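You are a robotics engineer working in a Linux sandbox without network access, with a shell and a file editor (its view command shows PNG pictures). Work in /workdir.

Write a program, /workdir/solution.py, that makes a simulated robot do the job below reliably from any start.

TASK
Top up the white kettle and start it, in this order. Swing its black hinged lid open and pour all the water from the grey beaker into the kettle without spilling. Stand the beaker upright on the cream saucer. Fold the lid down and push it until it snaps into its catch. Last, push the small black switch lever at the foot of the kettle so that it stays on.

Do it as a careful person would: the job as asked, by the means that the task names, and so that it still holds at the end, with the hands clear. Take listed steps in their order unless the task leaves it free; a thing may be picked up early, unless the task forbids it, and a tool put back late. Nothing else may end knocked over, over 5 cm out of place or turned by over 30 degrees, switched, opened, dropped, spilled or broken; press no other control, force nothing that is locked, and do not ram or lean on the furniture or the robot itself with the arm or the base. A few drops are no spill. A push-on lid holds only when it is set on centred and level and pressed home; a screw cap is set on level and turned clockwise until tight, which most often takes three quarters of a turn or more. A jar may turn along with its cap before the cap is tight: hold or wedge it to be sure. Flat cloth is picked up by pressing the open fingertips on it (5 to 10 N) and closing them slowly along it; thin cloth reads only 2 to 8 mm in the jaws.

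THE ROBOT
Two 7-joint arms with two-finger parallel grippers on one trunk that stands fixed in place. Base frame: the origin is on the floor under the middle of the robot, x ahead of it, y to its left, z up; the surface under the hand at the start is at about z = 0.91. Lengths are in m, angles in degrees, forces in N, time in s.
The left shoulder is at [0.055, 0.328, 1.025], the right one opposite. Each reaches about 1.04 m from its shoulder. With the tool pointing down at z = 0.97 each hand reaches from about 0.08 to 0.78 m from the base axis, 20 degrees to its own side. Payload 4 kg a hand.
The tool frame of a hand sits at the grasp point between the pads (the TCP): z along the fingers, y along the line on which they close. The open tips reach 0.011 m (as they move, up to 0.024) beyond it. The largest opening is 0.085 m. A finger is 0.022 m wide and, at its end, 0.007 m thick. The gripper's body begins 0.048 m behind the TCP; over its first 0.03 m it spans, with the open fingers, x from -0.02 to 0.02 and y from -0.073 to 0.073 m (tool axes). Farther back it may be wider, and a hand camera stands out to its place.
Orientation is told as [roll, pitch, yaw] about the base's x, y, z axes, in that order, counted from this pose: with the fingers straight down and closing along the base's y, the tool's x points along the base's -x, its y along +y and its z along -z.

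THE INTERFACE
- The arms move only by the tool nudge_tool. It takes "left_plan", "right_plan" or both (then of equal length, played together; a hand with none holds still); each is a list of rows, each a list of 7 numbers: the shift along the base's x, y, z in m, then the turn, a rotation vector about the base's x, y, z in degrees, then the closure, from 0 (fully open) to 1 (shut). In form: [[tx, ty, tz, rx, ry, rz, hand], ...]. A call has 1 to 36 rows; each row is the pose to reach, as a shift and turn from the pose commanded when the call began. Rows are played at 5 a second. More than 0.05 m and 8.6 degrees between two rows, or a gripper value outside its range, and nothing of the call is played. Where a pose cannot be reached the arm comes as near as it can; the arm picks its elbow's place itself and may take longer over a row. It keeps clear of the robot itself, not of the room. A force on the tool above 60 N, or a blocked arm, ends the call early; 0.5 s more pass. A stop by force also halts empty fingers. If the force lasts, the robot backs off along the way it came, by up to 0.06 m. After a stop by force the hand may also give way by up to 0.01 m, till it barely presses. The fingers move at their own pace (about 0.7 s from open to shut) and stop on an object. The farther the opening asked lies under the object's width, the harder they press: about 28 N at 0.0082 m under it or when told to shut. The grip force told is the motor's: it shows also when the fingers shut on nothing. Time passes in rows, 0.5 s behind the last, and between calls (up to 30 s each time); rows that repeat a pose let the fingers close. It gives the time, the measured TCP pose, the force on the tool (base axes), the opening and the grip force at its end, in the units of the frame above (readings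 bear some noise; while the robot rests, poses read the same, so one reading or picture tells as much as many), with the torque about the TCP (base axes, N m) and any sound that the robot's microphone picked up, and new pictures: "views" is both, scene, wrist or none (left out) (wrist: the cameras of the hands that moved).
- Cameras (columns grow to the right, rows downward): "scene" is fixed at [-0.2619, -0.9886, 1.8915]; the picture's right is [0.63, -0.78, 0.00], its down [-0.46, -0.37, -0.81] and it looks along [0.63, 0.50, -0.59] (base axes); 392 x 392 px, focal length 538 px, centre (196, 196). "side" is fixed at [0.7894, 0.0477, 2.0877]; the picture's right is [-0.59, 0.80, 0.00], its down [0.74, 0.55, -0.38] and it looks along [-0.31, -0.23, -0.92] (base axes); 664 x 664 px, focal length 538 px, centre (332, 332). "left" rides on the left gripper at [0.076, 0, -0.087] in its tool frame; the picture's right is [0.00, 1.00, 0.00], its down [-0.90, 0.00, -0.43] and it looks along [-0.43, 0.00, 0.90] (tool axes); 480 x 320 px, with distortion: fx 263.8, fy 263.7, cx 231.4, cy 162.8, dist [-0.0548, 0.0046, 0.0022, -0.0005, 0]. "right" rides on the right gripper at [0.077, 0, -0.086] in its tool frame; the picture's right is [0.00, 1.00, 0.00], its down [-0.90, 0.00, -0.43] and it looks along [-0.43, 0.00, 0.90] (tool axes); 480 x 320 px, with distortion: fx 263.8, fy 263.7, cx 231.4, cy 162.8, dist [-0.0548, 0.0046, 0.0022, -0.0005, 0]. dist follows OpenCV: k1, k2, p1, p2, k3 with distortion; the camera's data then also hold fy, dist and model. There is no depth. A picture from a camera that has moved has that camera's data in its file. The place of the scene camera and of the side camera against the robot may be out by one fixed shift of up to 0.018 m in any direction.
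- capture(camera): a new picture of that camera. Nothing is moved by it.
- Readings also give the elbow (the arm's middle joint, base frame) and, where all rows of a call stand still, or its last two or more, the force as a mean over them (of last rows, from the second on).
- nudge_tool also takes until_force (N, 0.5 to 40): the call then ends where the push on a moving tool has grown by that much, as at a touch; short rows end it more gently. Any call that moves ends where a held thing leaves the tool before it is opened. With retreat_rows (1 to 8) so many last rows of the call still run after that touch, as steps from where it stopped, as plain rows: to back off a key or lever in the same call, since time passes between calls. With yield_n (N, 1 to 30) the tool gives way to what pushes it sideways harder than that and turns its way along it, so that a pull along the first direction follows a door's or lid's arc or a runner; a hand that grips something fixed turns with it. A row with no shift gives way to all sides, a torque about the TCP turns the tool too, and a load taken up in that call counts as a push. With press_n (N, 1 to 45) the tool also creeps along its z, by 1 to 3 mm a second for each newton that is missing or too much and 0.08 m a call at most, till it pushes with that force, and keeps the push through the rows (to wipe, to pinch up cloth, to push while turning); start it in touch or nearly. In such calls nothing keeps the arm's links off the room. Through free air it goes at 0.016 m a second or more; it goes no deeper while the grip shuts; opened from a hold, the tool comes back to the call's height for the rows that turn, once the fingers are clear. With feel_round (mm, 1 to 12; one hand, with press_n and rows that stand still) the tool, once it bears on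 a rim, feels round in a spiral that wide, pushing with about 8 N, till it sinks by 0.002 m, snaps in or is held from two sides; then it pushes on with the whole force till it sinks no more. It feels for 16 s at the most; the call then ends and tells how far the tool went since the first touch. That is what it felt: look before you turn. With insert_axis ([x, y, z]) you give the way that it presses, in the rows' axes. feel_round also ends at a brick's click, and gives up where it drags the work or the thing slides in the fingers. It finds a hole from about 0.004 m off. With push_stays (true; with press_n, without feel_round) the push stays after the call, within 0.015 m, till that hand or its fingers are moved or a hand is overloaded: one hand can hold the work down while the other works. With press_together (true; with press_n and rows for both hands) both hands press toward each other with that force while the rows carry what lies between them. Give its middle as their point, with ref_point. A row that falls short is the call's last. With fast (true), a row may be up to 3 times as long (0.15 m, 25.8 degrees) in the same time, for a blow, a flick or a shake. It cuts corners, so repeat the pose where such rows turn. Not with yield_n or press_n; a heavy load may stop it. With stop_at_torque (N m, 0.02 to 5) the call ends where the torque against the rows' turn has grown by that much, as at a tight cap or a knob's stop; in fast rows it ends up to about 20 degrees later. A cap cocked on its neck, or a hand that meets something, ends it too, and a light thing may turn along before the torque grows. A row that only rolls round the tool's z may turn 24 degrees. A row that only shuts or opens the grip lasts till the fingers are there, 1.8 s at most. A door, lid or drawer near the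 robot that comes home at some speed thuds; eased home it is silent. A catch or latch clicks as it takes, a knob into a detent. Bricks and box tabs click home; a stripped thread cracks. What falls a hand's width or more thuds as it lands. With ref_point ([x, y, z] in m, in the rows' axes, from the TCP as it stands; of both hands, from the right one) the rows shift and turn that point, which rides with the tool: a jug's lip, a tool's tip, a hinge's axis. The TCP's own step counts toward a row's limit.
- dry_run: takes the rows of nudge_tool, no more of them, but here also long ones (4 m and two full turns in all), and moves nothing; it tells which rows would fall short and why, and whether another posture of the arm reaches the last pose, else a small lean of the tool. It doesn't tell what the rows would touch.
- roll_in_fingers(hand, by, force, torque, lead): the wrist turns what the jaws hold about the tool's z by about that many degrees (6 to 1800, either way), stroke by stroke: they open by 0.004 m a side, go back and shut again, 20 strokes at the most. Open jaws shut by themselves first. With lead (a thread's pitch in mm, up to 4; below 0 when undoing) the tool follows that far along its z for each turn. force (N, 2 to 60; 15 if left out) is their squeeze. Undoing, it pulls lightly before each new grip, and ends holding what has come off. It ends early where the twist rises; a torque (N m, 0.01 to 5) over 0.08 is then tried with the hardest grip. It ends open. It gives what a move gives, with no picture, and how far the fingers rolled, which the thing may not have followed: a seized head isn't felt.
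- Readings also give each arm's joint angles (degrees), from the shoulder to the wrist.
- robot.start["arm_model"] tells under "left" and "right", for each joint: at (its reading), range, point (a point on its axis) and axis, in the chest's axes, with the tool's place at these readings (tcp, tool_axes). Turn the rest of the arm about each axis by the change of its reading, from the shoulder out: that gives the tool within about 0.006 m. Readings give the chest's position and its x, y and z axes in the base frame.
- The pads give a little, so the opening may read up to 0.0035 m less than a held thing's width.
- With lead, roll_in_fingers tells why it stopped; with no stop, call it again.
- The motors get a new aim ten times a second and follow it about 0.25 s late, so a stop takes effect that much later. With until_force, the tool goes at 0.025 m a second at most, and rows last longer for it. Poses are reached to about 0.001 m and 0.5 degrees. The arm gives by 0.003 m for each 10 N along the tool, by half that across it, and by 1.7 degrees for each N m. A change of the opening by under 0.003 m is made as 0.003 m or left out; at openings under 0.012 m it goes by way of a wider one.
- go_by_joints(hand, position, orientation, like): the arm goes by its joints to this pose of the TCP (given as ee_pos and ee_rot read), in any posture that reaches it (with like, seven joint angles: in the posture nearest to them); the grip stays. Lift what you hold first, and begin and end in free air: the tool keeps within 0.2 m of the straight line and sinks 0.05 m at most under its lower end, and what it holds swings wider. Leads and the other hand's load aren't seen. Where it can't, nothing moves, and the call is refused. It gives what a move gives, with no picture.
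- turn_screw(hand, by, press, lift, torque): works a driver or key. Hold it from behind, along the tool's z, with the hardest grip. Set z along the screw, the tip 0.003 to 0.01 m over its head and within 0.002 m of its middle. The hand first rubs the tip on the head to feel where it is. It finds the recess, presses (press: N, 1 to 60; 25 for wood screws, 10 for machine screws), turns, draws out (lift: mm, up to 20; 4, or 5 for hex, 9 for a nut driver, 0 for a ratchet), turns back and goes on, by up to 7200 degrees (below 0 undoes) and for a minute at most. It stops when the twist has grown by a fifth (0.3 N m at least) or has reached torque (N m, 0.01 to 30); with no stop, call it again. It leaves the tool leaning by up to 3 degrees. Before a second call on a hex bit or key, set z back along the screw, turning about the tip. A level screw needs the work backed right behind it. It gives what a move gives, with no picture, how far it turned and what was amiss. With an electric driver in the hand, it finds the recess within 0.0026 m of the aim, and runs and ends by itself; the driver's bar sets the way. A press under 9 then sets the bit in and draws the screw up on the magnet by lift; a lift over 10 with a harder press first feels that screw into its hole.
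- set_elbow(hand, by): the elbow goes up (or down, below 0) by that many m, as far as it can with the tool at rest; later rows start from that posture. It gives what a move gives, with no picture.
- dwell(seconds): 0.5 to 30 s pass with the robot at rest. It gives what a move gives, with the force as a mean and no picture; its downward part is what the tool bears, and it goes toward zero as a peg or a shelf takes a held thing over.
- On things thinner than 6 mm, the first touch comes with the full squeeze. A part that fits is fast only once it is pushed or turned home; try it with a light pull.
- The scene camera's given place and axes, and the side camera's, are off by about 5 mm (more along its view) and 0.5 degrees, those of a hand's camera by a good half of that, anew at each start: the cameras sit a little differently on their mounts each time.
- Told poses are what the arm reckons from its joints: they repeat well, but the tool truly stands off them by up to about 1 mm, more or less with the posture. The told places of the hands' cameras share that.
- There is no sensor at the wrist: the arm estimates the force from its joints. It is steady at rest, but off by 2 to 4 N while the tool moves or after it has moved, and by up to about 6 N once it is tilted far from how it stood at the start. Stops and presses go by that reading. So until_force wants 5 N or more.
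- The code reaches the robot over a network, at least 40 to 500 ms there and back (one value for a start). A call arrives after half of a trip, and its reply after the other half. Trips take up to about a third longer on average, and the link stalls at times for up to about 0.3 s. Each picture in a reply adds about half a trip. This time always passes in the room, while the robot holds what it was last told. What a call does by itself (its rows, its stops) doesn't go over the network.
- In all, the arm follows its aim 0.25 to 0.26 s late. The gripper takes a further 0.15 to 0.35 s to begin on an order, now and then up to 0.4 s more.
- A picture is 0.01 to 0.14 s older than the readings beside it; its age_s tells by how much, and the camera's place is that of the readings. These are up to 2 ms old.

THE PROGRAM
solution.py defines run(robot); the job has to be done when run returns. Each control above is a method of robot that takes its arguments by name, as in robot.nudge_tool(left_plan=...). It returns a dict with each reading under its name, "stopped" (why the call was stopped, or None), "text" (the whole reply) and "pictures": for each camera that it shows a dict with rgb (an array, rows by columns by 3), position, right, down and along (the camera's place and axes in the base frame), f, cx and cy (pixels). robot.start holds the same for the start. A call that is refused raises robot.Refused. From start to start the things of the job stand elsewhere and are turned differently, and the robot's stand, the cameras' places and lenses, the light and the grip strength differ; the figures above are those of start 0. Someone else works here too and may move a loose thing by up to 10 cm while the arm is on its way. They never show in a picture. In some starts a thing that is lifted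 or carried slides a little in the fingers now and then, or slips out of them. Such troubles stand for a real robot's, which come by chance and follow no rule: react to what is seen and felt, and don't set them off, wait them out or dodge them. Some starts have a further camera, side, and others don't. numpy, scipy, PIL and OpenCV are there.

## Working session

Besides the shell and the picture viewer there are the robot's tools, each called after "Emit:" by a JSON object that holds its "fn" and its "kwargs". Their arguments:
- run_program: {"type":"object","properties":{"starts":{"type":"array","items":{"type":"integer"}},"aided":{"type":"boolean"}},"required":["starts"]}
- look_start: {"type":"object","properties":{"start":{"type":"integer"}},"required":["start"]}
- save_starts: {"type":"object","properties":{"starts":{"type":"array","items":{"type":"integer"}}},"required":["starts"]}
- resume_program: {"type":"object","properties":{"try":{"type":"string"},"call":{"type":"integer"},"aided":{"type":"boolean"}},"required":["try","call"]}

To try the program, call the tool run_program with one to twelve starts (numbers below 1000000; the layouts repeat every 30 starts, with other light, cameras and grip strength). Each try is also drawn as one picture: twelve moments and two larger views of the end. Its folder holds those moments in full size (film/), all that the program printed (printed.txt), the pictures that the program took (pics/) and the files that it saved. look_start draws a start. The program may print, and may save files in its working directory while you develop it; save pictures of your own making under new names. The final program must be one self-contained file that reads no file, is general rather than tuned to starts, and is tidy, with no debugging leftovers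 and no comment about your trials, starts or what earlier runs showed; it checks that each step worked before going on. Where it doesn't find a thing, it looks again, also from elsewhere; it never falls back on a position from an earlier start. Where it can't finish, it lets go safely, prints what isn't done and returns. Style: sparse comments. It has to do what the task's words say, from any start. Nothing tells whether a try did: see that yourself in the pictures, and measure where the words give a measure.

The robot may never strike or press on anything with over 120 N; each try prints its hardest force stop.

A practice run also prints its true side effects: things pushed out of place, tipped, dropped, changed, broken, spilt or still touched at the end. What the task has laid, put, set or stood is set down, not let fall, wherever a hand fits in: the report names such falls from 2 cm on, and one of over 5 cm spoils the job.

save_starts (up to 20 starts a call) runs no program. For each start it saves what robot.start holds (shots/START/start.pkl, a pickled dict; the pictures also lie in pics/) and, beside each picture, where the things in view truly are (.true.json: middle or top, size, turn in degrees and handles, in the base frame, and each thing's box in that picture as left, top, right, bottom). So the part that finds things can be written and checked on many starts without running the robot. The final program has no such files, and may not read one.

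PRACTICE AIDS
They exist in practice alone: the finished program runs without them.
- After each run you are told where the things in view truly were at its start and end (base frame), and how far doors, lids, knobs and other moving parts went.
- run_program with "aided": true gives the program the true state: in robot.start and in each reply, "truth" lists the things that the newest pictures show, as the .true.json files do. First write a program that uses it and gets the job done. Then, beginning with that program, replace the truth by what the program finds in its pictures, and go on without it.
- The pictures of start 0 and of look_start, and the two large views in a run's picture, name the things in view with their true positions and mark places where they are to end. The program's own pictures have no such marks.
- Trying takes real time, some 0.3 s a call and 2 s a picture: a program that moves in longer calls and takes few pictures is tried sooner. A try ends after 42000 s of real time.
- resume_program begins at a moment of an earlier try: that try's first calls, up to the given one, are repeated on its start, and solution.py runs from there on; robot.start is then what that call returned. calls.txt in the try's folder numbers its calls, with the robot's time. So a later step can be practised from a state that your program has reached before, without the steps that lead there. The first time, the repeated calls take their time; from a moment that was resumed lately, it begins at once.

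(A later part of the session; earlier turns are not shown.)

```bash
cd /workdir; wc -l p_*.py; cat p_core.py p_paths.py
```

```text
  109 p_arm.py
  306 p_core.py
  112 p_find.py
  232 p_fit.py
  429 p_job.py
  144 p_paths.py
  159 p_view.py
 1491 total
"""Top up the kettle and start it: lid open, pour, beaker on the saucer, lid shut, switch on."""
import contextlib
import copy
import itertools
from collections import namedtuple

import cv2
import numpy as np
from scipy.ndimage import gaussian_filter1d
from scipy.spatial import ConvexHull
from scipy.spatial.transform import Rotation

X, Y, UP = np.eye(3)
FINGERS_DOWN = np.diag([-1.0, 1.0, -1.0])
COUNTER = 0.91
OPEN = 0.0853
RANDOM = np.random.default_rng(0)

BEAKER_RADIUS, BEAKER_BORE, BEAKER_HEIGHT = 0.0365, 0.0338, 0.095
SAUCER_RADIUS, SAUCER_RIM, SAUCER_WELL = 0.075, 0.930, 0.916
BOTTLE_RADIUS, BOTTLE_TOP = 0.034, 1.13

# Kettle frame: origin on the floor under its axis, y towards the spout, x towards its back.
BODY_FOOT, MOUTH = 0.943, 1.122
HINGE = np.array([0.0, -0.0613, 1.125])
KNOB = np.array([0.0, 0.0135, 1.148])
LID_AJAR, LID_OPEN = 3.0, 82.0
LEVER_OUT = np.array([-0.866, -0.5, 0.0])
LEVER_PAD = 0.116 * LEVER_OUT + 0.951 * UP
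HANDLE = np.array([[0, -0.061, 1.104], [0, -0.099, 1.107], [0, -0.114, 1.099], [0, -0.122, 1.085],
                   [0, -0.127, 0.996], [0, -0.120, 0.981], [0, -0.109, 0.972], [0, -0.078, 0.964]])


class Trouble(Exception):
    pass


# ---------------------------------------------------------------- geometry

def length(v):
    return np.sqrt(np.einsum("...i,...i", v, v))


def unit(v):
    v = np.asarray(v, float)
    return v / length(v)[..., None]


def turn(axis, degrees):
    return Rotation.from_rotvec(np.asarray(axis) * np.radians(degrees)[..., None]).as_matrix()


def apply(R, v):
    return np.einsum("...ij,...j->...i", R, v)


def inverse(R):
    return np.swapaxes(R, -1, -2)


def turn_between(R0, R1):
    return Rotation.from_matrix(R1 @ inverse(R0)).as_rotvec()


def heading(degrees):
    return apply(turn(UP, degrees), X)


def bearing(v):
    return np.degrees(np.arctan2(v[..., 1], v[..., 0]))


def aim(yaw, pitch, roll=0.0):
    """Fingers along this heading, this far below level, the camera on top at roll 0."""
    return turn(UP, yaw) @ turn(Y, pitch - 90.0) @ FINGERS_DOWN @ turn(UP, roll + 180.0)


def blend(a, b, share):
    spin = Rotation.from_rotvec(turn_between(a[1], b[1]) * share).as_matrix()
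    return a[0] + (b[0] - a[0]) * share, spin @ a[1]


def level(xy, z):
    return np.asarray(xy, float)[..., :2] @ np.eye(3)[:2] + z * UP


def tip_reach(width):
    return float(np.interp(width, [0.0, 0.025, 0.05, 0.072, OPEN], [0.024, 0.0235, 0.021, 0.016, 0.011]))


class Kettle:
    def __init__(self, x, y, yaw, z=0.0, lid=0.0):
        self.origin, self.yaw, self.axes, self.lid = np.array([x, y, z]), yaw, turn(UP, yaw), lid

    def at(self, point):
        return self.origin + np.asarray(point) @ self.axes.T

    def on_lid(self, point, angle):
        return self.at(HINGE + (np.asarray(point) - HINGE) @ turn(X, angle).T)


# ---------------------------------------------------------------- clearance: distances of points, given as columns

def norm(columns):
    return np.sqrt((columns * columns).sum(0))


def cylinder(middle, axis, radius, half, taper=0.0):
    def distance(p):
        d = p - middle[:, None]
        h = axis @ d
        out, end = norm(d - np.outer(axis, h)) - radius + taper * np.clip(h, -half, half), np.abs(h) - half
        return np.minimum(np.maximum(out, end), 0) + norm(np.maximum([out, end], 0))
    return distance


def post(xy, radius, top, taper=0.0):
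    return cylinder(level(xy, (top + COUNTER) / 2), UP, radius, (top - COUNTER) / 2, taper)


def rod(a, b, radius):
    def distance(p):
        d = p - a[:, None]
        return norm(d - np.outer(b - a, np.clip((b - a) @ d / length(b - a) ** 2, 0, 1))) - radius
    return distance


def block(kettle, low, high):
    def distance(p):
        local = kettle.axes.T @ (p - kettle.origin[:, None])
        out = np.maximum(np.c_[low] - local, local - np.c_[high])
        return np.minimum(out.max(0), 0) + norm(np.maximum(out, 0))
    return distance


def kettle_obstacles(k):
    """(name, distance function, clearance wanted) for the kettle and the corner that it stands in."""
    normal = k.axes @ turn(X, k.lid) @ UP
    return [("counter", lambda p: p[2] - COUNTER, 0.02),
            ("wall", block(k, [0.15, -2, 0], [1, 2, 3]), 0.03),
            ("shelf", block(k, [-0.035, -2, 1.41], [1, 2, 3]), 0.04),
            ("tap", block(k, [-0.11, -0.61, 0], [1, -0.5, 1.3]), 0.04),
            ("iron", block(k, [-0.4, 0.27, 0], [1, 0.6, 1.04]), 0.04),
            ("body", post(k.origin, 0.0705, MOUTH, 0.1), 0.018),
            ("body", rod(k.at([0, 0.05, 1.105]), k.at([0, 0.07, 1.112]), 0.012), 0.018),
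            ("lever", post(k.origin, 0.091, 0.934), 0.015),
            ("lever", rod(k.at(LEVER_PAD - 0.04 * LEVER_OUT), k.at(LEVER_PAD), 0.013), 0.02),
            ("handle", rod(k.at([0, -0.06, 1.103]), k.at([0, -0.115, 1.1]), 0.015), 0.015),
            ("handle", rod(k.at([0, -0.117, 1.1]), k.at([0, -0.12, 0.98]), 0.018), 0.015),
            ("lid", cylinder(k.on_lid([0, 0, 1.126], k.lid), normal, 0.058, 0.008), 0.02),
            ("lid", cylinder(k.on_lid(KNOB, k.lid), normal, 0.011, 0.005), 0.02)]


def hand_balls(width):
    """Balls (x, y, z, radius) that cover the hand; the first four are the fingers."""
    shut, side, tip = 1 - width / OPEN, width / 2 + 0.005, tip_reach(width)
    pairs = [(0, side, tip - 0.008, 0.012), (0, side, tip - 0.026, 0.013),
             (0, side + 0.011, tip - 0.047, 0.017), (0, 0.056 - 0.02 * shut, -0.06 + 0.014 * shut, 0.018),
             (0, 0.054 - 0.003 * shut, -0.085 + 0.021 * shut, 0.018), (0, 0.018, -0.076, 0.027),
             (0.06, 0.027, -0.151, 0.024)]
    balls = [(x, s * y, z, r) for x, y, z, r in pairs for s in (1, -1)]
    balls += [(0, 0, z, 0.041) for z in (-0.12, -0.155, -0.19, -0.23)]
    balls += [(0, 0, -0.27, 0.05), (0, 0, -0.31, 0.058), (-0.04, 0, -0.101, 0.025),
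              (0.081, 0, -0.1, 0.02), (0.055, 0, -0.113, 0.012)]
    return np.array(balls)


# ---------------------------------------------------------------- arm model and path search

class Chain:
    """Batched kinematics of one arm."""

    def __init__(self, start, side):
        model, chest = start["arm_model"][side], np.array(start["chest position"])
        axes = np.array(start["chest axes"]).T
        self.rest, self.limits = np.radians(model["at"]), np.radians(model["range"]).T
        self.points, self.axes = chest + np.array(model["point"]) @ axes.T, unit(model["axis"]) @ axes.T
        self.tcp = chest + axes @ model["tcp"]
        self.tool = Rotation.from_matrix(axes @ np.array(model["tool_axes"]).T).as_matrix()
        self.skew = [np.cross(np.eye(3), a) for a in self.axes]
        self.shoulder = self.points[1]

    def forward(self, q):
        R, t = np.tile(np.eye(3), (len(q), 1, 1)), 0.0
        points, axes = np.empty((2, len(q), 7, 3))
        for i, K in enumerate(self.skew):
            points[:, i], axes[:, i] = R @ self.points[i] + t, R @ self.axes[i]
            a = (q[:, i] - self.rest[i])[:, None, None]
            R = R @ (np.eye(3) + np.sin(a) * K + (1 - np.cos(a)) * (K @ K))
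            t = points[:, i] - R @ self.points[i]
        return R @ self.tcp + t, R @ self.tool, points, axes

    def follow(self, q, pose, rounds=2):
        """The least change of the joints towards a pose, as the arm makes it, and the miss before the last round."""
        for _ in range(rounds):
            p, R, points, axes = self.forward(q)
            miss = np.concatenate([pose[0] - p, 0.3 * turn_between(R, pose[1])], 1)
            Jt = np.concatenate([np.cross(axes, p[:, None] - points), 0.3 * axes], 2)
            step = (Jt @ np.linalg.solve(inverse(Jt) @ Jt + 2e-5 * np.eye(6), miss[..., None]))[..., 0]
            step /= np.maximum(1, np.abs(step).max(1, keepdims=True) / 0.5)
            q = np.clip(q + step, *self.limits)
        return q, length(miss)

    def balls(self, q, hand):
        p, R, points, _ = self.forward(q)
        shoulder, elbow, wrist = points[:, 1], points[:, 3], points[:, 5]
        links = [elbow + (wrist - elbow) * s for s in (0.8, 0.6, 0.4, 0.2, 0)] + [0.7 * elbow + 0.3 * shoulder]
        middles = np.concatenate([p[:, None] + hand[..., :3] @ inverse(R), np.stack(links, 1)], 1)
        radii = np.r_[hand.reshape(-1, *hand.shape[-2:])[0, :, 3], 0.047, 0.047, 0.05, 0.055, 0.07, 0.055]
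        return middles, radii


# A straight piece of path: its end pose, the jaws' opening, what the fingers (or the whole hand) may come
# close to, and points of a held thing in the tool frame.
Leg = namedtuple("Leg", "pose width touch skip load", defaults=(OPEN, (), (), None))
Plan = namedtuple("Plan", "values joints cost worst why")


class Search:
    """Finds the free values of a path, and a posture to begin it in, by playing many on the arm model."""

    def __init__(self, chain, obstacles):
        self.chain, self.obstacles, self.margins = chain, obstacles, {}

    def note(self, name, margin):
        self.margins[name] = np.minimum(self.margins.get(name, 1.0), margin)

    def check_room(self, q, leg, wider=1.0):
        hand = hand_balls(leg.width)
        own = len(hand)
        if leg.load is not None:
            load = np.broadcast_to(leg.load, (len(q), *leg.load.shape[-2:]))
            hand = np.concatenate([np.tile(hand, (len(q), 1, 1)), np.pad(load, ((0, 0), (0, 0), (0, 1)))], 1)
        middles, radii = self.chain.balls(q, hand)
        columns = middles.T.reshape(3, -1)
        for name, distance, wanted in self.obstacles:
            if name in leg.skip:
                continue
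            gaps = distance(columns).reshape(len(radii), -1) - radii[:, None]
            if name in leg.touch:
                gaps[:4] = gaps[own:hand.shape[-2]] = 1.0
            if name == "own base":
                gaps = gaps[:-6]
            self.note(name, gaps.min(0) / (wanted * wider))

    def check_joints(self, q):
        low, high = self.chain.limits
        self.note("joint range", np.degrees(np.minimum(q - low, high - q)).min(1) / 20)
        self.note("straight wrist", 0.3 + np.degrees(np.abs(q[:, 5])) / 30)

    def check_swing(self, q0, q1, leg):
        ends = self.chain.forward(q0)[0], self.chain.forward(q1)[0]
        for share in np.linspace(0.15, 0.85, 6):
            q = q0 + (q1 - q0) * share
            p = self.chain.forward(q)[0]
            self.check_room(q, leg, 1.5)
            self.note("swing", (0.19 - length(p - ends[0] - (ends[1] - ends[0]) * share)) / 0.05)
            self.note("swing", (p[:, 2] - np.minimum(ends[0][:, 2], ends[1][:, 2]) + 0.045) / 0.02)

    def play(self, q, legs):
        pose = self.chain.forward(q)[:2]
        for leg in legs:
            end = np.broadcast_to(leg.pose[0], pose[0].shape), np.broadcast_to(leg.pose[1], pose[1].shape)
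            size = np.maximum(length(end[0] - pose[0]) / 0.04, np.degrees(length(turn_between(pose[1], end[1]))) / 10)
            steps = int(np.percentile(size, 80)) + 1
            for i in range(1, steps + 1):
                before = q
                q, miss = self.chain.follow(q, blend(pose, end, i / steps), 3)
                self.note("reach", 1.1 - miss / 0.002)
                self.note("whip", (45 - np.degrees(np.abs(q - before)).max(1) / np.maximum(size / steps, 0.5)) / 25)
                self.check_joints(q)
                self.check_room(q, leg)
            pose = end

    def best(self, build, ranges, now, guess, rounds, repost=False, size=160):
        """build(values) gives the legs and a cost; with repost, the first leg is a move by joints."""
        names, rng = list(ranges), RANDOM
        low, high = np.array([ranges[n] for n in names], float).reshape(-1, 2).T
        now = np.tile(now, (size, 1))
        values, q = rng.uniform(low, high, (size, len(names))), now.copy()
        values[0] = np.clip([guess.get(n, v) for n, v in zip(names, values[0])], low, high)
        if repost:
            q[size // 4:] = rng.uniform(*(0.7 * self.chain.limits), (size - size // 4, 7))
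            q[size // 4:, 3] = 1.2
        for step in range(rounds):
            self.margins = {}
            legs, cost = build(dict(zip(names, values.T)))
            if repost:
                first = legs[0].pose
                q, _ = self.chain.follow(q, (first[0], np.broadcast_to(first[1], (size, 3, 3))), 25 if step == 0 else 10)
                self.check_swing(now, q, legs[0])
                cost = cost + 0.004 * length(q - now)
            self.play(q, legs)
            margins = np.array([np.broadcast_to(m, size) for m in self.margins.values()])
            lack = np.minimum(1 - margins, 4 + np.log1p(np.abs(margins)))
            cost = cost + (lack ** 2).sum(0)
            order = np.argsort(cost)
            top = order[0]
            plan = Plan(dict(zip(names, values[top])), q[top], cost[top], margins[:, top].min(),
                        list(self.margins)[margins[:, top].argmin()])
            keep = size // 10
            parents = order[np.r_[np.arange(keep), rng.integers(0, keep, size - keep)]]
            spread = 0.3 * 0.75 ** step * rng.uniform(0.2, 1, (size, 1)) * (np.arange(size) >= keep)[:, None]
            values = np.clip(values[parents] + spread * (high - low) * rng.normal(size=values.shape), low, high)
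            q = q[parents] + (3 * spread * rng.normal(size=q.shape) if repost else 0)
        return plan


# ---------------------------------------------------------------- the paths of the job

GRIP_DEPTH, GRIP_SHORT = 0.031, 0.003
KNOB_WIDTH, KNOB_GAP = 0.022, 0.05
PALM, PRY_ANGLE = np.array([-0.02, 0, -0.05]), 9.0
CAMERA = np.array([0.076, 0, -0.087])
FULL_TILT = 112.0

KNOB_RANGES = dict(yaw=(-25, 35), pitch=(15, 45))
POUR_RANGES = dict(way=(-50, 50), way_end=(-60, 30), lean=(5, 45), height=(0.025, 0.06))
LEVER_RANGES = dict(yaw=(-20, 80), pitch=(35, 70), roll=(-25, 25))

# A standing beaker: the middle of its rim, and its axis. A held one: that point and its axes in the tool frame.
Beaker = namedtuple("Beaker", "rim axis")
Hold = namedtuple("Hold", "rim axes")


def drawn_back(pose, back, up=0.0):
    return pose[0] - back * pose[1][..., :, 2] + up * UP, pose[1]


def view_pose(point, v, dip):
    """The hand's camera at a distance from a point, which it sees this far below the fingers' direction."""
    R, sight = aim(v["yaw"], v["pitch"]), aim(v["yaw"], v["pitch"] + dip)[..., :, 2]
    return point - v["distance"][..., None] * sight - apply(R, CAMERA), R


def knob_pose(kettle, v, angle):
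    """The pads' lower front corners on the knob, clear of the lid's dome."""
    R = turn(kettle.axes[:, 0], angle) @ aim(kettle.yaw + v["yaw"], v["pitch"])
    return kettle.on_lid(KNOB, angle) - apply(R, [-0.004, 0, tip_reach(KNOB_WIDTH) - 0.009]), R


def knob_cost(v):
    return ((v["yaw"] - 5) / 100) ** 2 + ((v["pitch"] - 30) / 50) ** 2


def swing_legs(kettle, v, begin, end):
    first, last = knob_pose(kettle, v, begin), knob_pose(kettle, v, end)
    near = dict(touch=("body",), skip=("lid",))
    legs = [Leg(drawn_back(first, 0.16, 0.02)), Leg(drawn_back(first, 0.06), KNOB_GAP), Leg(first, KNOB_GAP, **near)]
    legs += [Leg(knob_pose(kettle, v, a), KNOB_WIDTH, **near) for a in np.linspace(begin, end, 9)[1:]]
    return legs + [Leg(drawn_back(last, 0.13), KNOB_GAP, **near), Leg(drawn_back(knob_pose(kettle, v, 0), 0.18, 0.02))]


def pry_pose(kettle, v, angle=0.0, up=0.0):
    """Level fingers round the knob and the palm on the lid near its hinge, tipped up about the palm."""
    flat, tipped = aim(kettle.yaw + v["pry"], -2.0), aim(kettle.yaw + v["pry"], -2.0 - angle)
    palm = kettle.at(KNOB) + apply(flat, PALM - [0, 0, 0.011]) + up * UP
    return palm - apply(tipped, PALM), tipped


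def pry_legs(kettle, v):
    grip, near = pry_pose(kettle, v), dict(skip=("lid", "body", "handle"))
    front, before = Leg(drawn_back(knob_pose(kettle, v, 0), 0.16, 0.02)), Leg(drawn_back(grip, 0.05, 0.06), KNOB_GAP)
    over = Leg(drawn_back(grip, 0, 0.028), 0.04, **near)
    return [front, before, over, Leg(pry_pose(kettle, v, PRY_ANGLE), 0.04, **near), over, before._replace(**near), front]


def poke_pose(point, R):
    """The shut fingers' lowest end edge on a point."""
    edge = -0.009 * np.clip(3 * R[..., 2, :1], -1, 1) * X + tip_reach(0.0) * UP
    return point - apply(R, edge), R


def press_legs(kettle, v):
    touch = poke_pose(kettle.at(KNOB + 0.004 * UP), aim(kettle.yaw + v["yaw"], v["steep"]))
    front, over = drawn_back(knob_pose(kettle, v, 0), 0.16, 0.02), drawn_back(touch, 0, 0.015)
    near = dict(touch=("body",), skip=("lid",))
    return [Leg(front), Leg(drawn_back(over, 0.05), 0.0), Leg(over, 0.0, **near), Leg(touch, 0.0, **near)]


def lever_legs(kettle, v):
    touch = poke_pose(kettle.at(LEVER_PAD), aim(kettle.yaw + v["yaw"], v["pitch"], v["roll"]))
    over, near = drawn_back(touch, 0, 0.025), ("lever", "counter")
    return [Leg(drawn_back(over, 0.16, 0.08)), Leg(drawn_back(over, 0.05), 0.0), Leg(over, 0.0, near), Leg(touch, 0.0, near),
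            Leg(drawn_back(touch, 0, -0.012), 0.0, near)]


def hold_of(pose, rim, upright=UP):
    axis = apply(inverse(pose[1]), upright)
    ahead = unit(np.cross(Y, axis))
    ahead = ahead * np.sign(ahead[..., 2:])
    return Hold(apply(inverse(pose[1]), rim - pose[0]), np.stack([ahead, np.cross(axis, ahead), axis], -1))


def near_the_rim(hold):
    """The fingers are too high on the beaker to keep it safe and to stay out of the water's way."""
    return hold.rim @ hold.axes[:, 2] < 0.018


def carrying(hold, rim, axes):
    R = axes @ inverse(hold.axes)
    return rim - apply(R, hold.rim), R


def loaded(pose, hold, touch=()):
    """A leg with the beaker in the hand."""
    points = np.concatenate([ring(BEAKER_RADIUS, -depth, 10) for depth in np.linspace(0, BEAKER_HEIGHT, 4)])
    return Leg(pose, 2 * BEAKER_RADIUS, touch, ("beaker",), hold.rim[..., None, :] + points @ inverse(hold.axes))


def fetch_legs(rim, v):
    grip = rim - GRIP_DEPTH * UP - GRIP_SHORT * heading(v["yaw"]), aim(v["yaw"], v["pitch"])
    before = grip[0] - 0.075 * heading(v["yaw"]) + 0.035 * UP, grip[1]
    above = before[0] - 0.015 * heading(v["yaw"]) + 0.13 * UP, grip[1]
    hold = hold_of(grip, rim)
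    lifted = loaded(drawn_back(grip, 0, 0.1), hold, ("counter", "saucer", "lever", "bottle", "handle"))
    return [Leg(above), Leg(before, touch=("beaker",)), Leg(grip, skip=("beaker",)), lifted], hold


def pour_pose(kettle, v, hold, tilt):
    """The beaker tipped to the hand's right, its lip just short of the middle of the kettle's mouth."""
    way = kettle.yaw - 90 + v["way"] + (v["way_end"] - v["way"]) * tilt / FULL_TILT
    ahead = heading(way)
    swing = turn(heading(way + 90), np.broadcast_to(tilt, np.shape(way)))
    height = MOUTH + v["height"] + np.interp(tilt, [0, 30, 50, 70, 90], [0.085, 0.075, 0.048, 0.018, 0])
    lip = kettle.at([0, 0.004, 0]) + height[..., None] * UP - 0.014 * ahead
    return carrying(hold, lip - BEAKER_RADIUS * apply(swing, ahead), swing @ turn(UP, way + 90 - v["lean"]))


def pour_legs(kettle, v, hold):
    """From the front of the kettle to the full tilt and back."""
    tilts = np.linspace(0, FULL_TILT, 9)
    poses = [pour_pose(kettle, v, hold, tilt) for tilt in np.r_[tilts, tilts[-3::-2]]]
    front = poses[0][0] - 0.16 * kettle.axes[:, 0], poses[0][1]
    return [loaded(pose, hold) for pose in (front, *poses, front)]


def place_legs(spot, v, hold):
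    down = carrying(hold, spot + BEAKER_HEIGHT * UP, turn(UP, v["set_yaw"]))
    away = down[0] - 0.07 * heading(v["set_yaw"]) + 0.04 * UP, down[1]
    return [loaded(drawn_back(down, 0, 0.08), hold), loaded(down, hold, ("counter", "saucer")),
            Leg(away, skip=("beaker",)), Leg(drawn_back(away, 0.02, 0.14), skip=("beaker",))]


def robot_obstacles(chain, other, joints):
    points = other.forward(joints[None])
    line = [*points[2][0, [1, 3, 5]], points[0][0]]
    return [("other arm", rod(a, b, 0.09), 0.05) for a, b in zip(line, line[1:])] + [
        ("mast", rod(np.array([-0.02, 0, 0.7]), np.array([-0.02, 0, 1.9]), 0.06), 0.05),
        ("own base", rod(chain.shoulder - 0.3 * UP, chain.shoulder, 0.07), 0.04)]
```

```bash
cd /workdir; cat p_arm.py p_job.py
```

```text
# ---------------------------------------------------------------- one arm with its camera

class Arm:
    def __init__(self, robot, side):
        self.robot, self.side, self.reply = robot, side, robot.start
        self.chain = Chain(robot.start, side)
        self.opening, self.mounts, self.clicks, self.pressing = OPEN, [], 0, None

    def read(self, name):
        return np.array(self.reply[f"{self.side}_{name}"], float)

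    @property
    def pose(self):
        return self.read("ee_pos"), Rotation.from_euler("xyz", self.read("ee_rot"), degrees=True).as_matrix() @ FINGERS_DOWN

    @property
    def joints(self):
        return np.radians(self.read("joint angles"))

    @property
    def width(self):
        return float(self.read("grip_width"))

    def picture(self):
        """What the hand's camera sees; the open fingers in it tell how the camera really sits."""
        view = View(self.robot.capture(camera=self.side)["pictures"][self.side])
        if self.width > OPEN - 0.001 and len(self.mounts) < 7:
            fit = fit_mount(view, self.pose)
            if fit.share > 0.8:
                self.mounts.append(fit.values)
        if self.mounts:
            view.position, view.axes = view.corrected(np.median(self.mounts, axis=0))
        return view

    def mask_hand(self, view):
        balls, (p, R) = hand_balls(self.width), self.pose
        return view.without_balls(p + balls[:, :3] @ R.T, balls[:, 3])

    def plan(self, poses):
        """Rows count from the commanded pose, which a hand that was left pressing has not reached."""
        start, closure = self.pressing or self.pose, np.clip(1 - self.opening / OPEN, 0, 1)
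        rows = [np.r_[p - start[0], np.degrees(turn_between(start[1], R)), closure].tolist() for p, R in poses]
        return {f"{self.side}_plan": rows}

    def reaches(self, poses):
        return "fall short" not in self.robot.dry_run(**self.plan(poses))["text"]

    def send(self, poses, **options):
        self.reply = self.robot.nudge_tool(**self.plan(poses), **options)
        self.clicks += "click" in self.reply["text"]

    def grip(self, opening):
        self.opening = opening
        self.send([self.pressing or self.pose] * 4)

    def move(self, *poses, speed=0.16, spin=32.0, opening=None, **options):
        """Through these poses, easing in and out (m/s, degrees/s). False where until_force ended it."""
        if opening is not None:
            self.opening = opening
        keys = [self.pose, *poses]
        spans = [max(length(b[0] - a[0]) / speed, np.degrees(length(turn_between(a[1], b[1]))) / spin, 1e-6)
                 for a, b in zip(keys, keys[1:])]
        times = np.r_[0, np.cumsum(spans)]
        calls = int(times[-1] / 6.3) + 1
        for call in range(calls):
            rise = np.minimum(np.arange(1, np.ceil(times[-1] / calls * 5) + 4) / 4, 1)
            pace = np.minimum(rise, rise[::-1])
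            rows = []
            for t in (call + np.cumsum(pace) / pace.sum()) * times[-1] / calls:
                i = min(np.searchsorted(times, t, "right") - 1, len(spans) - 1)
                rows.append(blend(keys[i], keys[i + 1], min((t - times[i]) / spans[i], 1.0)))
            self.send(rows, **options)
            p, R = rows[-1]
            self.pressing = (p, R) if "until_force" in options and not self.reply["stopped"] else None
            if "until_force" in options:
                if self.reply["stopped"]:
                    return False
            elif self.reply["stopped"] or length(self.pose[0] - p) > 0.012 or length(turn_between(self.pose[1], R)) > 0.15:
                raise Trouble(self.reply["stopped"] or "the arm fell short")
        return True

    def repost(self, pose, joints):
        angles = Rotation.from_matrix(pose[1] @ FINGERS_DOWN).as_euler("xyz", degrees=True)
        with contextlib.suppress(self.robot.Refused):
            self.reply = self.robot.go_by_joints(hand=self.side, position=pose[0].tolist(), orientation=angles.tolist(),
                                                 like=np.degrees(joints).tolist())
            self.pressing = None

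    def feel_down(self, pose, deepest):
        """Lowers the hand until it bears on something, and tells how far above this pose that is."""
        height = np.inf
        for _ in range(4):
            self.move(drawn_back(pose, 0, -deepest), speed=0.01, until_force=7)
            last, height = height, (self.pose[0] - pose[0])[2]
            if abs(height) < 0.003 or abs(height - last) < 0.002:
                break
            self.move(drawn_back(pose, 0, height + 0.005), speed=0.03)
        return height

    def push_home(self, pose, travel):
        """Pushes down from this pose, harder each time, until something clicks or has gone its travel."""
        clicks = self.clicks
        for force in (15, 25, 38):
            self.move(drawn_back(pose, 0, 0.008), speed=0.04)
            self.move(drawn_back(pose, 0, -travel - (force - 10) / 1000), speed=0.01, until_force=force)
            if self.clicks > clicks or (pose[0] - self.pose[0])[2] > travel:
                break


# ---------------------------------------------------------------- the job

TRIES = 6
SURVEY = np.array([[-0.25, -0.1, 0], [-0.1, -0.25, 0], [-0.35, -0.25, 0], [-0.35, 0.05, 0], [-0.15, 0.1, 0]])


class Job:
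    def __init__(self, robot):
        self.robot = robot
        self.arms = [Arm(robot, side) for side in ("left", "right")]
        self.arm = self.kettle = self.beaker = self.saucer = self.bottle = self.hold = None
        self.full, self.touched_early = True, False
        self.values, self.last_seen = {}, dict(beaker=[], saucer=[])

    # ------------------------------------------------------------ planning

    def obstacles(self):
        other = self.arms[self.arm is self.arms[0]]
        found = robot_obstacles(self.arm.chain, other.chain, other.joints) + kettle_obstacles(self.kettle)
        if self.bottle is not None:
            found.append(("bottle", post(self.bottle, BOTTLE_RADIUS, BOTTLE_TOP), 0.025))
        if self.saucer is not None:
            found.append(("saucer", post(self.saucer, SAUCER_RADIUS, SAUCER_RIM), 0.015))
        if self.beaker is None:
            return found + [("beaker", block(self.kettle, [-0.5, -0.45, 0], [1, 0.2, 1.015]), 0.02)]
        return found + [("beaker", post(self.beaker.rim, BEAKER_RADIUS, self.beaker.rim[2] + 0.004), 0.03)]

    def around(self, point, span):
        way = bearing(point - self.arm.chain.shoulder)
        return way - span, way + span

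    def prepare(self, build, ranges, rounds=7):
        """Finds the free values of a path and takes the arm to its first pose, by way of another posture if need be."""
        arm, search = self.arm, Search(self.arm.chain, self.obstacles())
        plan = search.best(build, ranges, arm.joints, self.values, rounds)
        winds_up = length(turn_between(arm.pose[1], build(plan.values)[0][0].pose[1])) > 2.0
        if self.hold:
            poor = plan.worst < 0.15 and not self.full
        else:
            poor = plan.worst < 0.8 or winds_up
        for _ in range(3 * poor):
            other = search.best(build, ranges, arm.joints, plan.values, rounds + 2, repost=True)
            if other.worst > 0.15 and other.cost < plan.cost + (0.2 if winds_up else -0.1):
                arm.repost(build(other.values)[0][0].pose, other.joints)
                plan, winds_up = search.best(build, ranges, arm.joints, other.values, rounds), False
            if plan.worst > 0.35:
                break
        if plan.worst < 0.15:
            raise Trouble(f"no clear path ({plan.why})")
        self.values.update(plan.values)
        self.follow(build(plan.values)[0][0])
        return plan.values

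    def follow(self, leg, speed=0.16):
        if self.hold:
            self.arm.move(leg.pose, speed=min(speed, 0.1), spin=25)
        else:
            self.arm.move(leg.pose, speed=speed, opening=leg.width)

    # ------------------------------------------------------------ looking

    def look(self):
        """The hand's view without the hand; with the beaker in it, this also tells how that is held now."""
        arm, view = self.arm, self.arm.picture()
        if self.hold:
            if arm.width < 0.06:
                raise Trouble("the beaker slipped out of the fingers")
            fit = fit_hold(view, arm.pose, self.hold)
            if fit.share > 0.27:
                self.hold = fit.values
            view = self.mask_beaker(view)
        return arm.mask_hand(view)

    def mask_beaker(self, view):
        return view.without([in_hand(self.arm.pose, self.hold, 1.06 * BEAKER_SHAPE)])

    def fixed_views(self):
        for name in set(self.robot.start["pictures"]) - {"left", "right"}:
            view = View(self.robot.capture(camera=name)["pictures"][name])
            for arm in self.arms:
                middles, radii = arm.chain.balls(arm.joints[None], hand_balls(arm.width))
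                view = view.without_balls(middles[0], radii)
            yield view

    def visit(self, point, pitch=(30, 60), aside=0.0, onward=lambda v: [], **ranges):
        """The view of a point from the robot's side, or None where the camera can't be taken there."""
        if self.hold:
            upright = np.degrees(np.arcsin(-self.hold.axes[2, 2]))
            pitch = upright + 10, upright + 35
        ranges.update(yaw=np.add(self.around(point, 100 if self.hold else 70), aside), pitch=pitch, distance=(0.32, 0.45))

        def build(v):
            leg = loaded(view_pose(point, v, 2), self.hold) if self.hold else Leg(view_pose(point, v, 22))
            return [leg, *onward(v)], ((v["yaw"] - ranges["yaw"].mean()) / 100) ** 2 + (2 * (v["distance"] - 0.38)) ** 2

        with contextlib.suppress(Trouble):
            self.prepare(build, ranges, 5)
            return self.look()

    def survey(self, view):
        """Notes where bottle, beaker and saucer stand, as far as this view shows them."""
        if view is None:
            return
        others = kettle_parts(self.kettle)
        bottle = find_bottle(view, self.kettle)
        if bottle is not None:
            self.bottle = bottle
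        if self.bottle is not None:
            others.append(self.bottle + BOTTLE_SHAPE)
        if not self.hold:
            self.beaker = find_beaker(view, self.kettle, others, self.saucer, self.last_seen["beaker"]) or self.beaker
            if self.beaker:
                self.last_seen["beaker"] = [self.beaker.rim]
                others.append(self.beaker.rim + 1.06 * BEAKER_SHAPE)
        saucer = find_saucer(view.without(others), self.kettle, self.last_seen["saucer"])
        if saucer is not None:
            self.saucer, self.last_seen["saucer"] = saucer, [saucer]

    def locate(self, name, score):
        """Looks for the beaker or the saucer: where it last was, where the fixed cameras hint at it, then all over the worktop."""
        hints = (spot for view in self.fixed_views()
                 for spot in likely_spots(score, view.without(kettle_parts(self.kettle)), self.kettle, 0.1, 1))
        spots = itertools.chain(self.last_seen[name], self.kettle.at(SURVEY[:1]), hints, self.kettle.at(SURVEY[1:]))
        while getattr(self, name) is None:
            spot = next(spots, None)
            if spot is None:
                raise Trouble(f"the {name} is not to be seen")
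            self.survey(self.visit(level(spot, SAUCER_RIM)))

    def locate_anew(self, name, score):
        setattr(self, name, None)
        self.survey(self.look())
        self.locate(name, score)

    def glances(self):
        """Pictures of the room: from the fixed cameras, then with each hand raised and turned about."""
        yield list(self.fixed_views())
        for arm in self.arms:
            for yaw in (-45, 0, 45):
                pose = level(arm.chain.shoulder + 0.33 * heading(yaw / 3), 1.35), aim(yaw, 60, 180)
                plan = Search(arm.chain, []).best(lambda v: ([Leg(pose)], 0.0), {}, arm.joints, {}, 4, repost=True)
                arm.move(drawn_back(arm.pose, 0, max(1.25 - arm.pose[0][2], 0)))
                arm.repost(pose, plan.joints)
                yield [arm.mask_hand(arm.picture()), *self.fixed_views()]

    def kettle_guesses(self):
        if self.kettle:
            yield self.kettle
        for views in self.glances():
            for spot in peaks(lambda spots: kettle_score(views, spots), grid([0.6, 0], 0.9, 0.012), 1.1, 1):
                yield Kettle(*spot[:2], kettle_yaw(views, spot), lid=self.kettle.lid if self.kettle else 0.0)

    def locate_kettle(self):
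        for guess in self.kettle_guesses():
            self.kettle = guess
            self.arm = min(self.arms, key=lambda arm: length(arm.chain.shoulder - guess.origin))
            for aside in (0, -30, 30):
                view = self.visit(guess.at(1.03 * UP), (15, 30), aside)
                kettle = view and (measure_kettle(view, guess) or find_kettle(view, guess))
                if kettle:
                    self.kettle = kettle
                    return self.survey(view)
        raise Trouble("the kettle is not to be seen")

    def check_kettle(self):
        """Makes sure that kettle and lid stand as expected, and refines their place where the view is good."""
        fit = fit_kettle(self.look(), self.kettle)
        seen = Kettle(*fit.values)
        shift = length(seen.on_lid(KNOB, seen.lid) - self.kettle.on_lid(KNOB, self.kettle.lid))
        if fit.count >= 15 and (fit.share < 0.5 or shift > 0.025):
            raise Trouble("the kettle or its lid is not where it should be")
        if fit.share > 0.7 and fit.count > 140:
            self.kettle = seen

    def approach(self, build, ranges):
        """Follows a path at the kettle to its second pose, looking from both. Gives its free values."""
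        v = self.prepare(build, ranges)
        self.check_kettle()
        self.follow(build(v)[0][1])
        self.check_kettle()
        return v

    # ------------------------------------------------------------ the lid

    def pry_lid(self):
        """Eases the lid out of its catch; the palm holds the kettle down meanwhile."""
        def build(v):
            legs = pry_legs(self.kettle, v) + swing_legs(self.kettle, v, LID_AJAR, LID_OPEN)
            return legs, knob_cost(v) + ((v["pry"] - 65) / 40) ** 2

        v = self.approach(build, dict(pry=(35, 70), **KNOB_RANGES))
        arm, kettle, legs = self.arm, self.kettle, pry_legs(self.kettle, v)
        self.follow(legs[2])
        arm.move(pry_pose(kettle, v, 0, 0.008), speed=0.05)
        height = arm.feel_down(pry_pose(kettle, v), 0.009)
        if abs(height) > 0.005:
            raise Trouble("the palm did not come to rest on the lid")
        self.grip_knob()
        arm.move(*[pry_pose(kettle, v, a, min(height, 0.001) - 0.002) for a in (1, 5, PRY_ANGLE)], speed=0.02, spin=6)
        arm.move(pry_pose(kettle, v, LID_AJAR, 0.003), speed=0.02, spin=10)
        arm.grip(KNOB_GAP)
        arm.move(*[leg.pose for leg in legs[4:]])

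    def grip_knob(self):
        self.arm.grip(0)
        if abs(self.arm.width - KNOB_WIDTH) > 0.006:
            raise Trouble("the fingers missed the lid's knob")

    def swing_lid(self, end):
        v = self.approach(lambda v: (swing_legs(self.kettle, v, self.kettle.lid, end), knob_cost(v)), KNOB_RANGES)
        arm, kettle = self.arm, self.kettle
        legs = swing_legs(kettle, v, kettle.lid, end)
        self.follow(legs[2], 0.06)
        self.grip_knob()
        if kettle.lid < 8 and not arm.move(knob_pose(kettle, v, 8), speed=0.01, spin=10, until_force=7):
            raise Trouble("the lid is still in its catch")
        arm.move(*[leg.pose for leg in legs[3:-2]], speed=0.05, spin=25)
        arm.grip(KNOB_GAP)
        kettle.lid = LID_OPEN if end > 45 else LID_AJAR
        self.follow(legs[-2], 0.08)
        self.follow(legs[-1])
        self.see_lid()

    def see_lid(self):
        view = self.look()
        kettle = measure_kettle(view, self.kettle)
        if not kettle:
            raise Trouble("the kettle is not where it should be")
        self.kettle = kettle
        self.survey(view)

    def open_lid(self):
        if self.kettle.lid < 8:
            self.pry_lid()
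        if self.kettle.lid < LID_OPEN - 8:
            self.swing_lid(LID_OPEN + 1)
        if self.kettle.lid < LID_OPEN - 8:
            raise Trouble("the lid does not stay open")

    def shut_lid(self):
        arm = self.arm
        if self.kettle.lid > 12:
            arm.clicks = 0
            self.swing_lid(LID_AJAR + 1)
        if self.kettle.lid > 12:
            raise Trouble("the lid does not fold down")

        def build(v):
            return press_legs(self.kettle, v), knob_cost(v) + ((v["steep"] - 55) / 80) ** 2

        v = self.approach(build, dict(steep=(25, 55), **KNOB_RANGES))
        legs = press_legs(self.kettle, v)
        self.follow(legs[2])
        arm.push_home(legs[3].pose, 0.012)
        arm.move(legs[2].pose, legs[1].pose, speed=0.08)
        self.follow(legs[0])
        self.see_lid()
        if self.kettle.lid > (LID_AJAR if arm.clicks else LID_AJAR / 2):
            raise Trouble("the lid has not snapped into its catch")

    # ------------------------------------------------------------ the beaker

    def fetch_beaker(self):
        """Grips and lifts the beaker, in a way that suits what is still to be done with it."""
        self.locate_anew("beaker", beaker_score)
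        self.locate("saucer", saucer_score)
        arm, rim = self.arm, self.beaker.rim
        ranges = dict(yaw=self.around(rim, 110), pitch=(12, 32), set_yaw=self.around(self.saucer, 90), **POUR_RANGES)

        def build(v):
            legs, hold = fetch_legs(rim, v)
            legs += pour_legs(self.kettle, v, hold) if self.full else []
            return legs + place_legs(self.saucer, v, hold), 3 * v["height"]

        v = self.prepare(build, ranges, 10)
        for step, speed in ((1, 0.16), (2, 0.05)):
            self.beaker = None
            self.survey(self.look())
            if not self.beaker or length(self.beaker.rim - rim) > 0.015:
                raise Trouble("the beaker is not where it was")
            legs, hold = fetch_legs(self.beaker.rim, v)
            self.follow(legs[step], speed)
        arm.grip(0)
        if abs(arm.width - 2 * BEAKER_RADIUS) > 0.005:
            self.beaker = None
            raise Trouble("the fingers missed the beaker")
        self.hold = hold
        self.follow(legs[3], 0.08)
        self.look()

    def check_hold(self):
        if near_the_rim(self.hold):
            raise Trouble("the beaker has slid in the fingers")

    def tip_beaker(self, v):
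        self.check_hold()
        arm, tilts = self.arm, np.linspace(0, FULL_TILT, 12)
        poses = [pour_pose(self.kettle, v, self.hold, tilt) for tilt in tilts]
        arm.move(poses[0], speed=0.05, spin=15)
        if not arm.reaches(poses):
            raise Trouble("the beaker cannot be tipped from this grip")
        try:
            arm.move(*poses[1:])
            self.robot.dwell(seconds=2.2)
        finally:
            reached = np.degrees(np.arccos((arm.pose[1] @ self.hold.axes)[2, 2]))
            arm.move(*[pose for pose, tilt in zip(poses[1:], tilts[1:]) if tilt < reached - 5][::-1], poses[0])
        if reached < FULL_TILT - 10:
            raise Trouble("the beaker was not tipped far enough")

    def pour(self):
        if not self.hold:
            self.fetch_beaker()
        self.check_hold()
        v = self.approach(lambda v: (pour_legs(self.kettle, v, self.hold), 3 * v["height"]), POUR_RANGES)
        self.tip_beaker(v)
        if water_line(self.look(), self.arm.pose, self.hold) > 2.0:
            self.tip_beaker(v)
        self.follow(pour_legs(self.kettle, v, self.hold)[-1])
        self.full = False

    def hover(self, spot):
        """Takes the beaker to just over a spot, and gives the path that stands it there."""
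        v = self.prepare(lambda v: (place_legs(spot, v, self.hold), 0.0), dict(set_yaw=self.around(spot, 120)))
        self.look()
        legs = place_legs(spot, v, self.hold)
        self.arm.move(legs[0].pose, drawn_back(legs[1].pose, 0, 0.025), speed=0.08)
        return legs

    def set_down(self, legs):
        """Lets go once the beaker bears on something; an early touch is believed only after a second look."""
        arm = self.arm
        height = arm.feel_down(legs[1].pose, 0.03)
        self.touched_early = height > 0.006 and not self.touched_early
        if self.touched_early or height < -0.027:
            self.follow(legs[0])
            raise Trouble("the beaker did not touch down where it should")
        arm.grip(OPEN)
        self.hold, self.beaker = None, Beaker(in_hand(legs[1].pose, self.hold, 0 * UP), UP)
        self.last_seen["beaker"] = [self.beaker.rim]
        arm.move(legs[2].pose, legs[3].pose, speed=0.08)

    def beaker_is_on_saucer(self):
        self.locate_anew("beaker", beaker_score)
        self.locate_anew("saucer", saucer_score)
        self.survey(self.look())
        foot = self.beaker.rim - BEAKER_HEIGHT * self.beaker.axis
        return length(foot - self.saucer) < 0.018 and self.beaker.axis[2] > np.cos(np.radians(8))

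    def stand_beaker(self):
        if not self.hold:
            if self.beaker_is_on_saucer():
                return
            self.fetch_beaker()
        self.locate("saucer", saucer_score)
        for second_look in (False, True):
            spot, self.saucer = self.saucer, None
            self.survey(self.visit(spot, onward=lambda v: place_legs(spot, v, self.hold), set_yaw=self.around(spot, 120)))
            self.locate("saucer", saucer_score)
            legs = self.hover(self.saucer)
            if second_look or saucer_is_under(self.mask_beaker(self.arm.picture()), self.kettle, self.saucer):
                break
            self.follow(legs[0])
        self.set_down(legs)
        if not self.beaker_is_on_saucer():
            raise Trouble("the beaker does not stand on the middle of the saucer")

    # ------------------------------------------------------------ the switch

    def switch_on(self):
        def build(v):
            return lever_legs(self.kettle, v), ((v["pitch"] - 55) / 50) ** 2 + ((v["yaw"] - 30) / 100) ** 2 + (v["roll"] / 50) ** 2

        v = self.approach(build, LEVER_RANGES)
        legs, lit = lever_legs(self.kettle, v), False
        self.follow(legs[2])
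        self.arm.push_home(legs[3].pose, 0.0065)
        self.follow(legs[2], 0.05)
        for leg in (legs[1], legs[0]):
            self.follow(leg)
            lit |= lamp_is_lit(self.look(), self.kettle)
        if not lit:
            raise Trouble("the switch does not stay on")

    def back_off(self, put_back):
        """Opens the fingers and draws the hand away; a beaker that is still held is kept or put back."""
        arm = self.arm
        if self.hold:
            arm.grip(0)
            if arm.width < 0.06:
                self.hold = self.beaker = None
                arm.move(drawn_back(arm.pose, 0, 0.1))
            elif put_back or near_the_rim(self.hold):
                self.set_down(self.hover(self.beaker.rim - BEAKER_HEIGHT * UP))
        elif arm:
            arm.grip(min(arm.width + 0.025, OPEN))
            clear = arm.pose[0] + arm.pose[1] @ [0.015, 0, -0.008], arm.pose[1]
            arm.move(clear, drawn_back(clear, 0.07, 0.06), speed=0.08)

    def attempt(self, step):
        """Does a step, beginning it anew with a fresh look where it goes wrong. Gives the last trouble, if none worked."""
        trouble = None
        for n in range(TRIES):
            try:
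                if not self.kettle or trouble and not self.hold:
                    self.locate_kettle()
                return step()
            except Exception as why:
                trouble = str(why) or repr(why)
                    self.back_off(put_back=n % 2)
        if self.hold:
                self.back_off(put_back=True)
        return trouble


def run(robot):
    job = Job(robot)
    steps = [("open the lid", job.open_lid), ("pour the water", job.pour), ("stand the beaker on the saucer", job.stand_beaker),
             ("shut the lid", job.shut_lid), ("switch the kettle on", job.switch_on)]
    for done, (_, step) in enumerate(steps):
        trouble = job.attempt(step)
        if trouble:
            print(f"Stopped: {trouble}. Not done: {', '.join(name for name, _ in steps[done:])}.")
            return
    print("Done: the kettle is topped up, shut and on, and the beaker stands on the saucer.")
```

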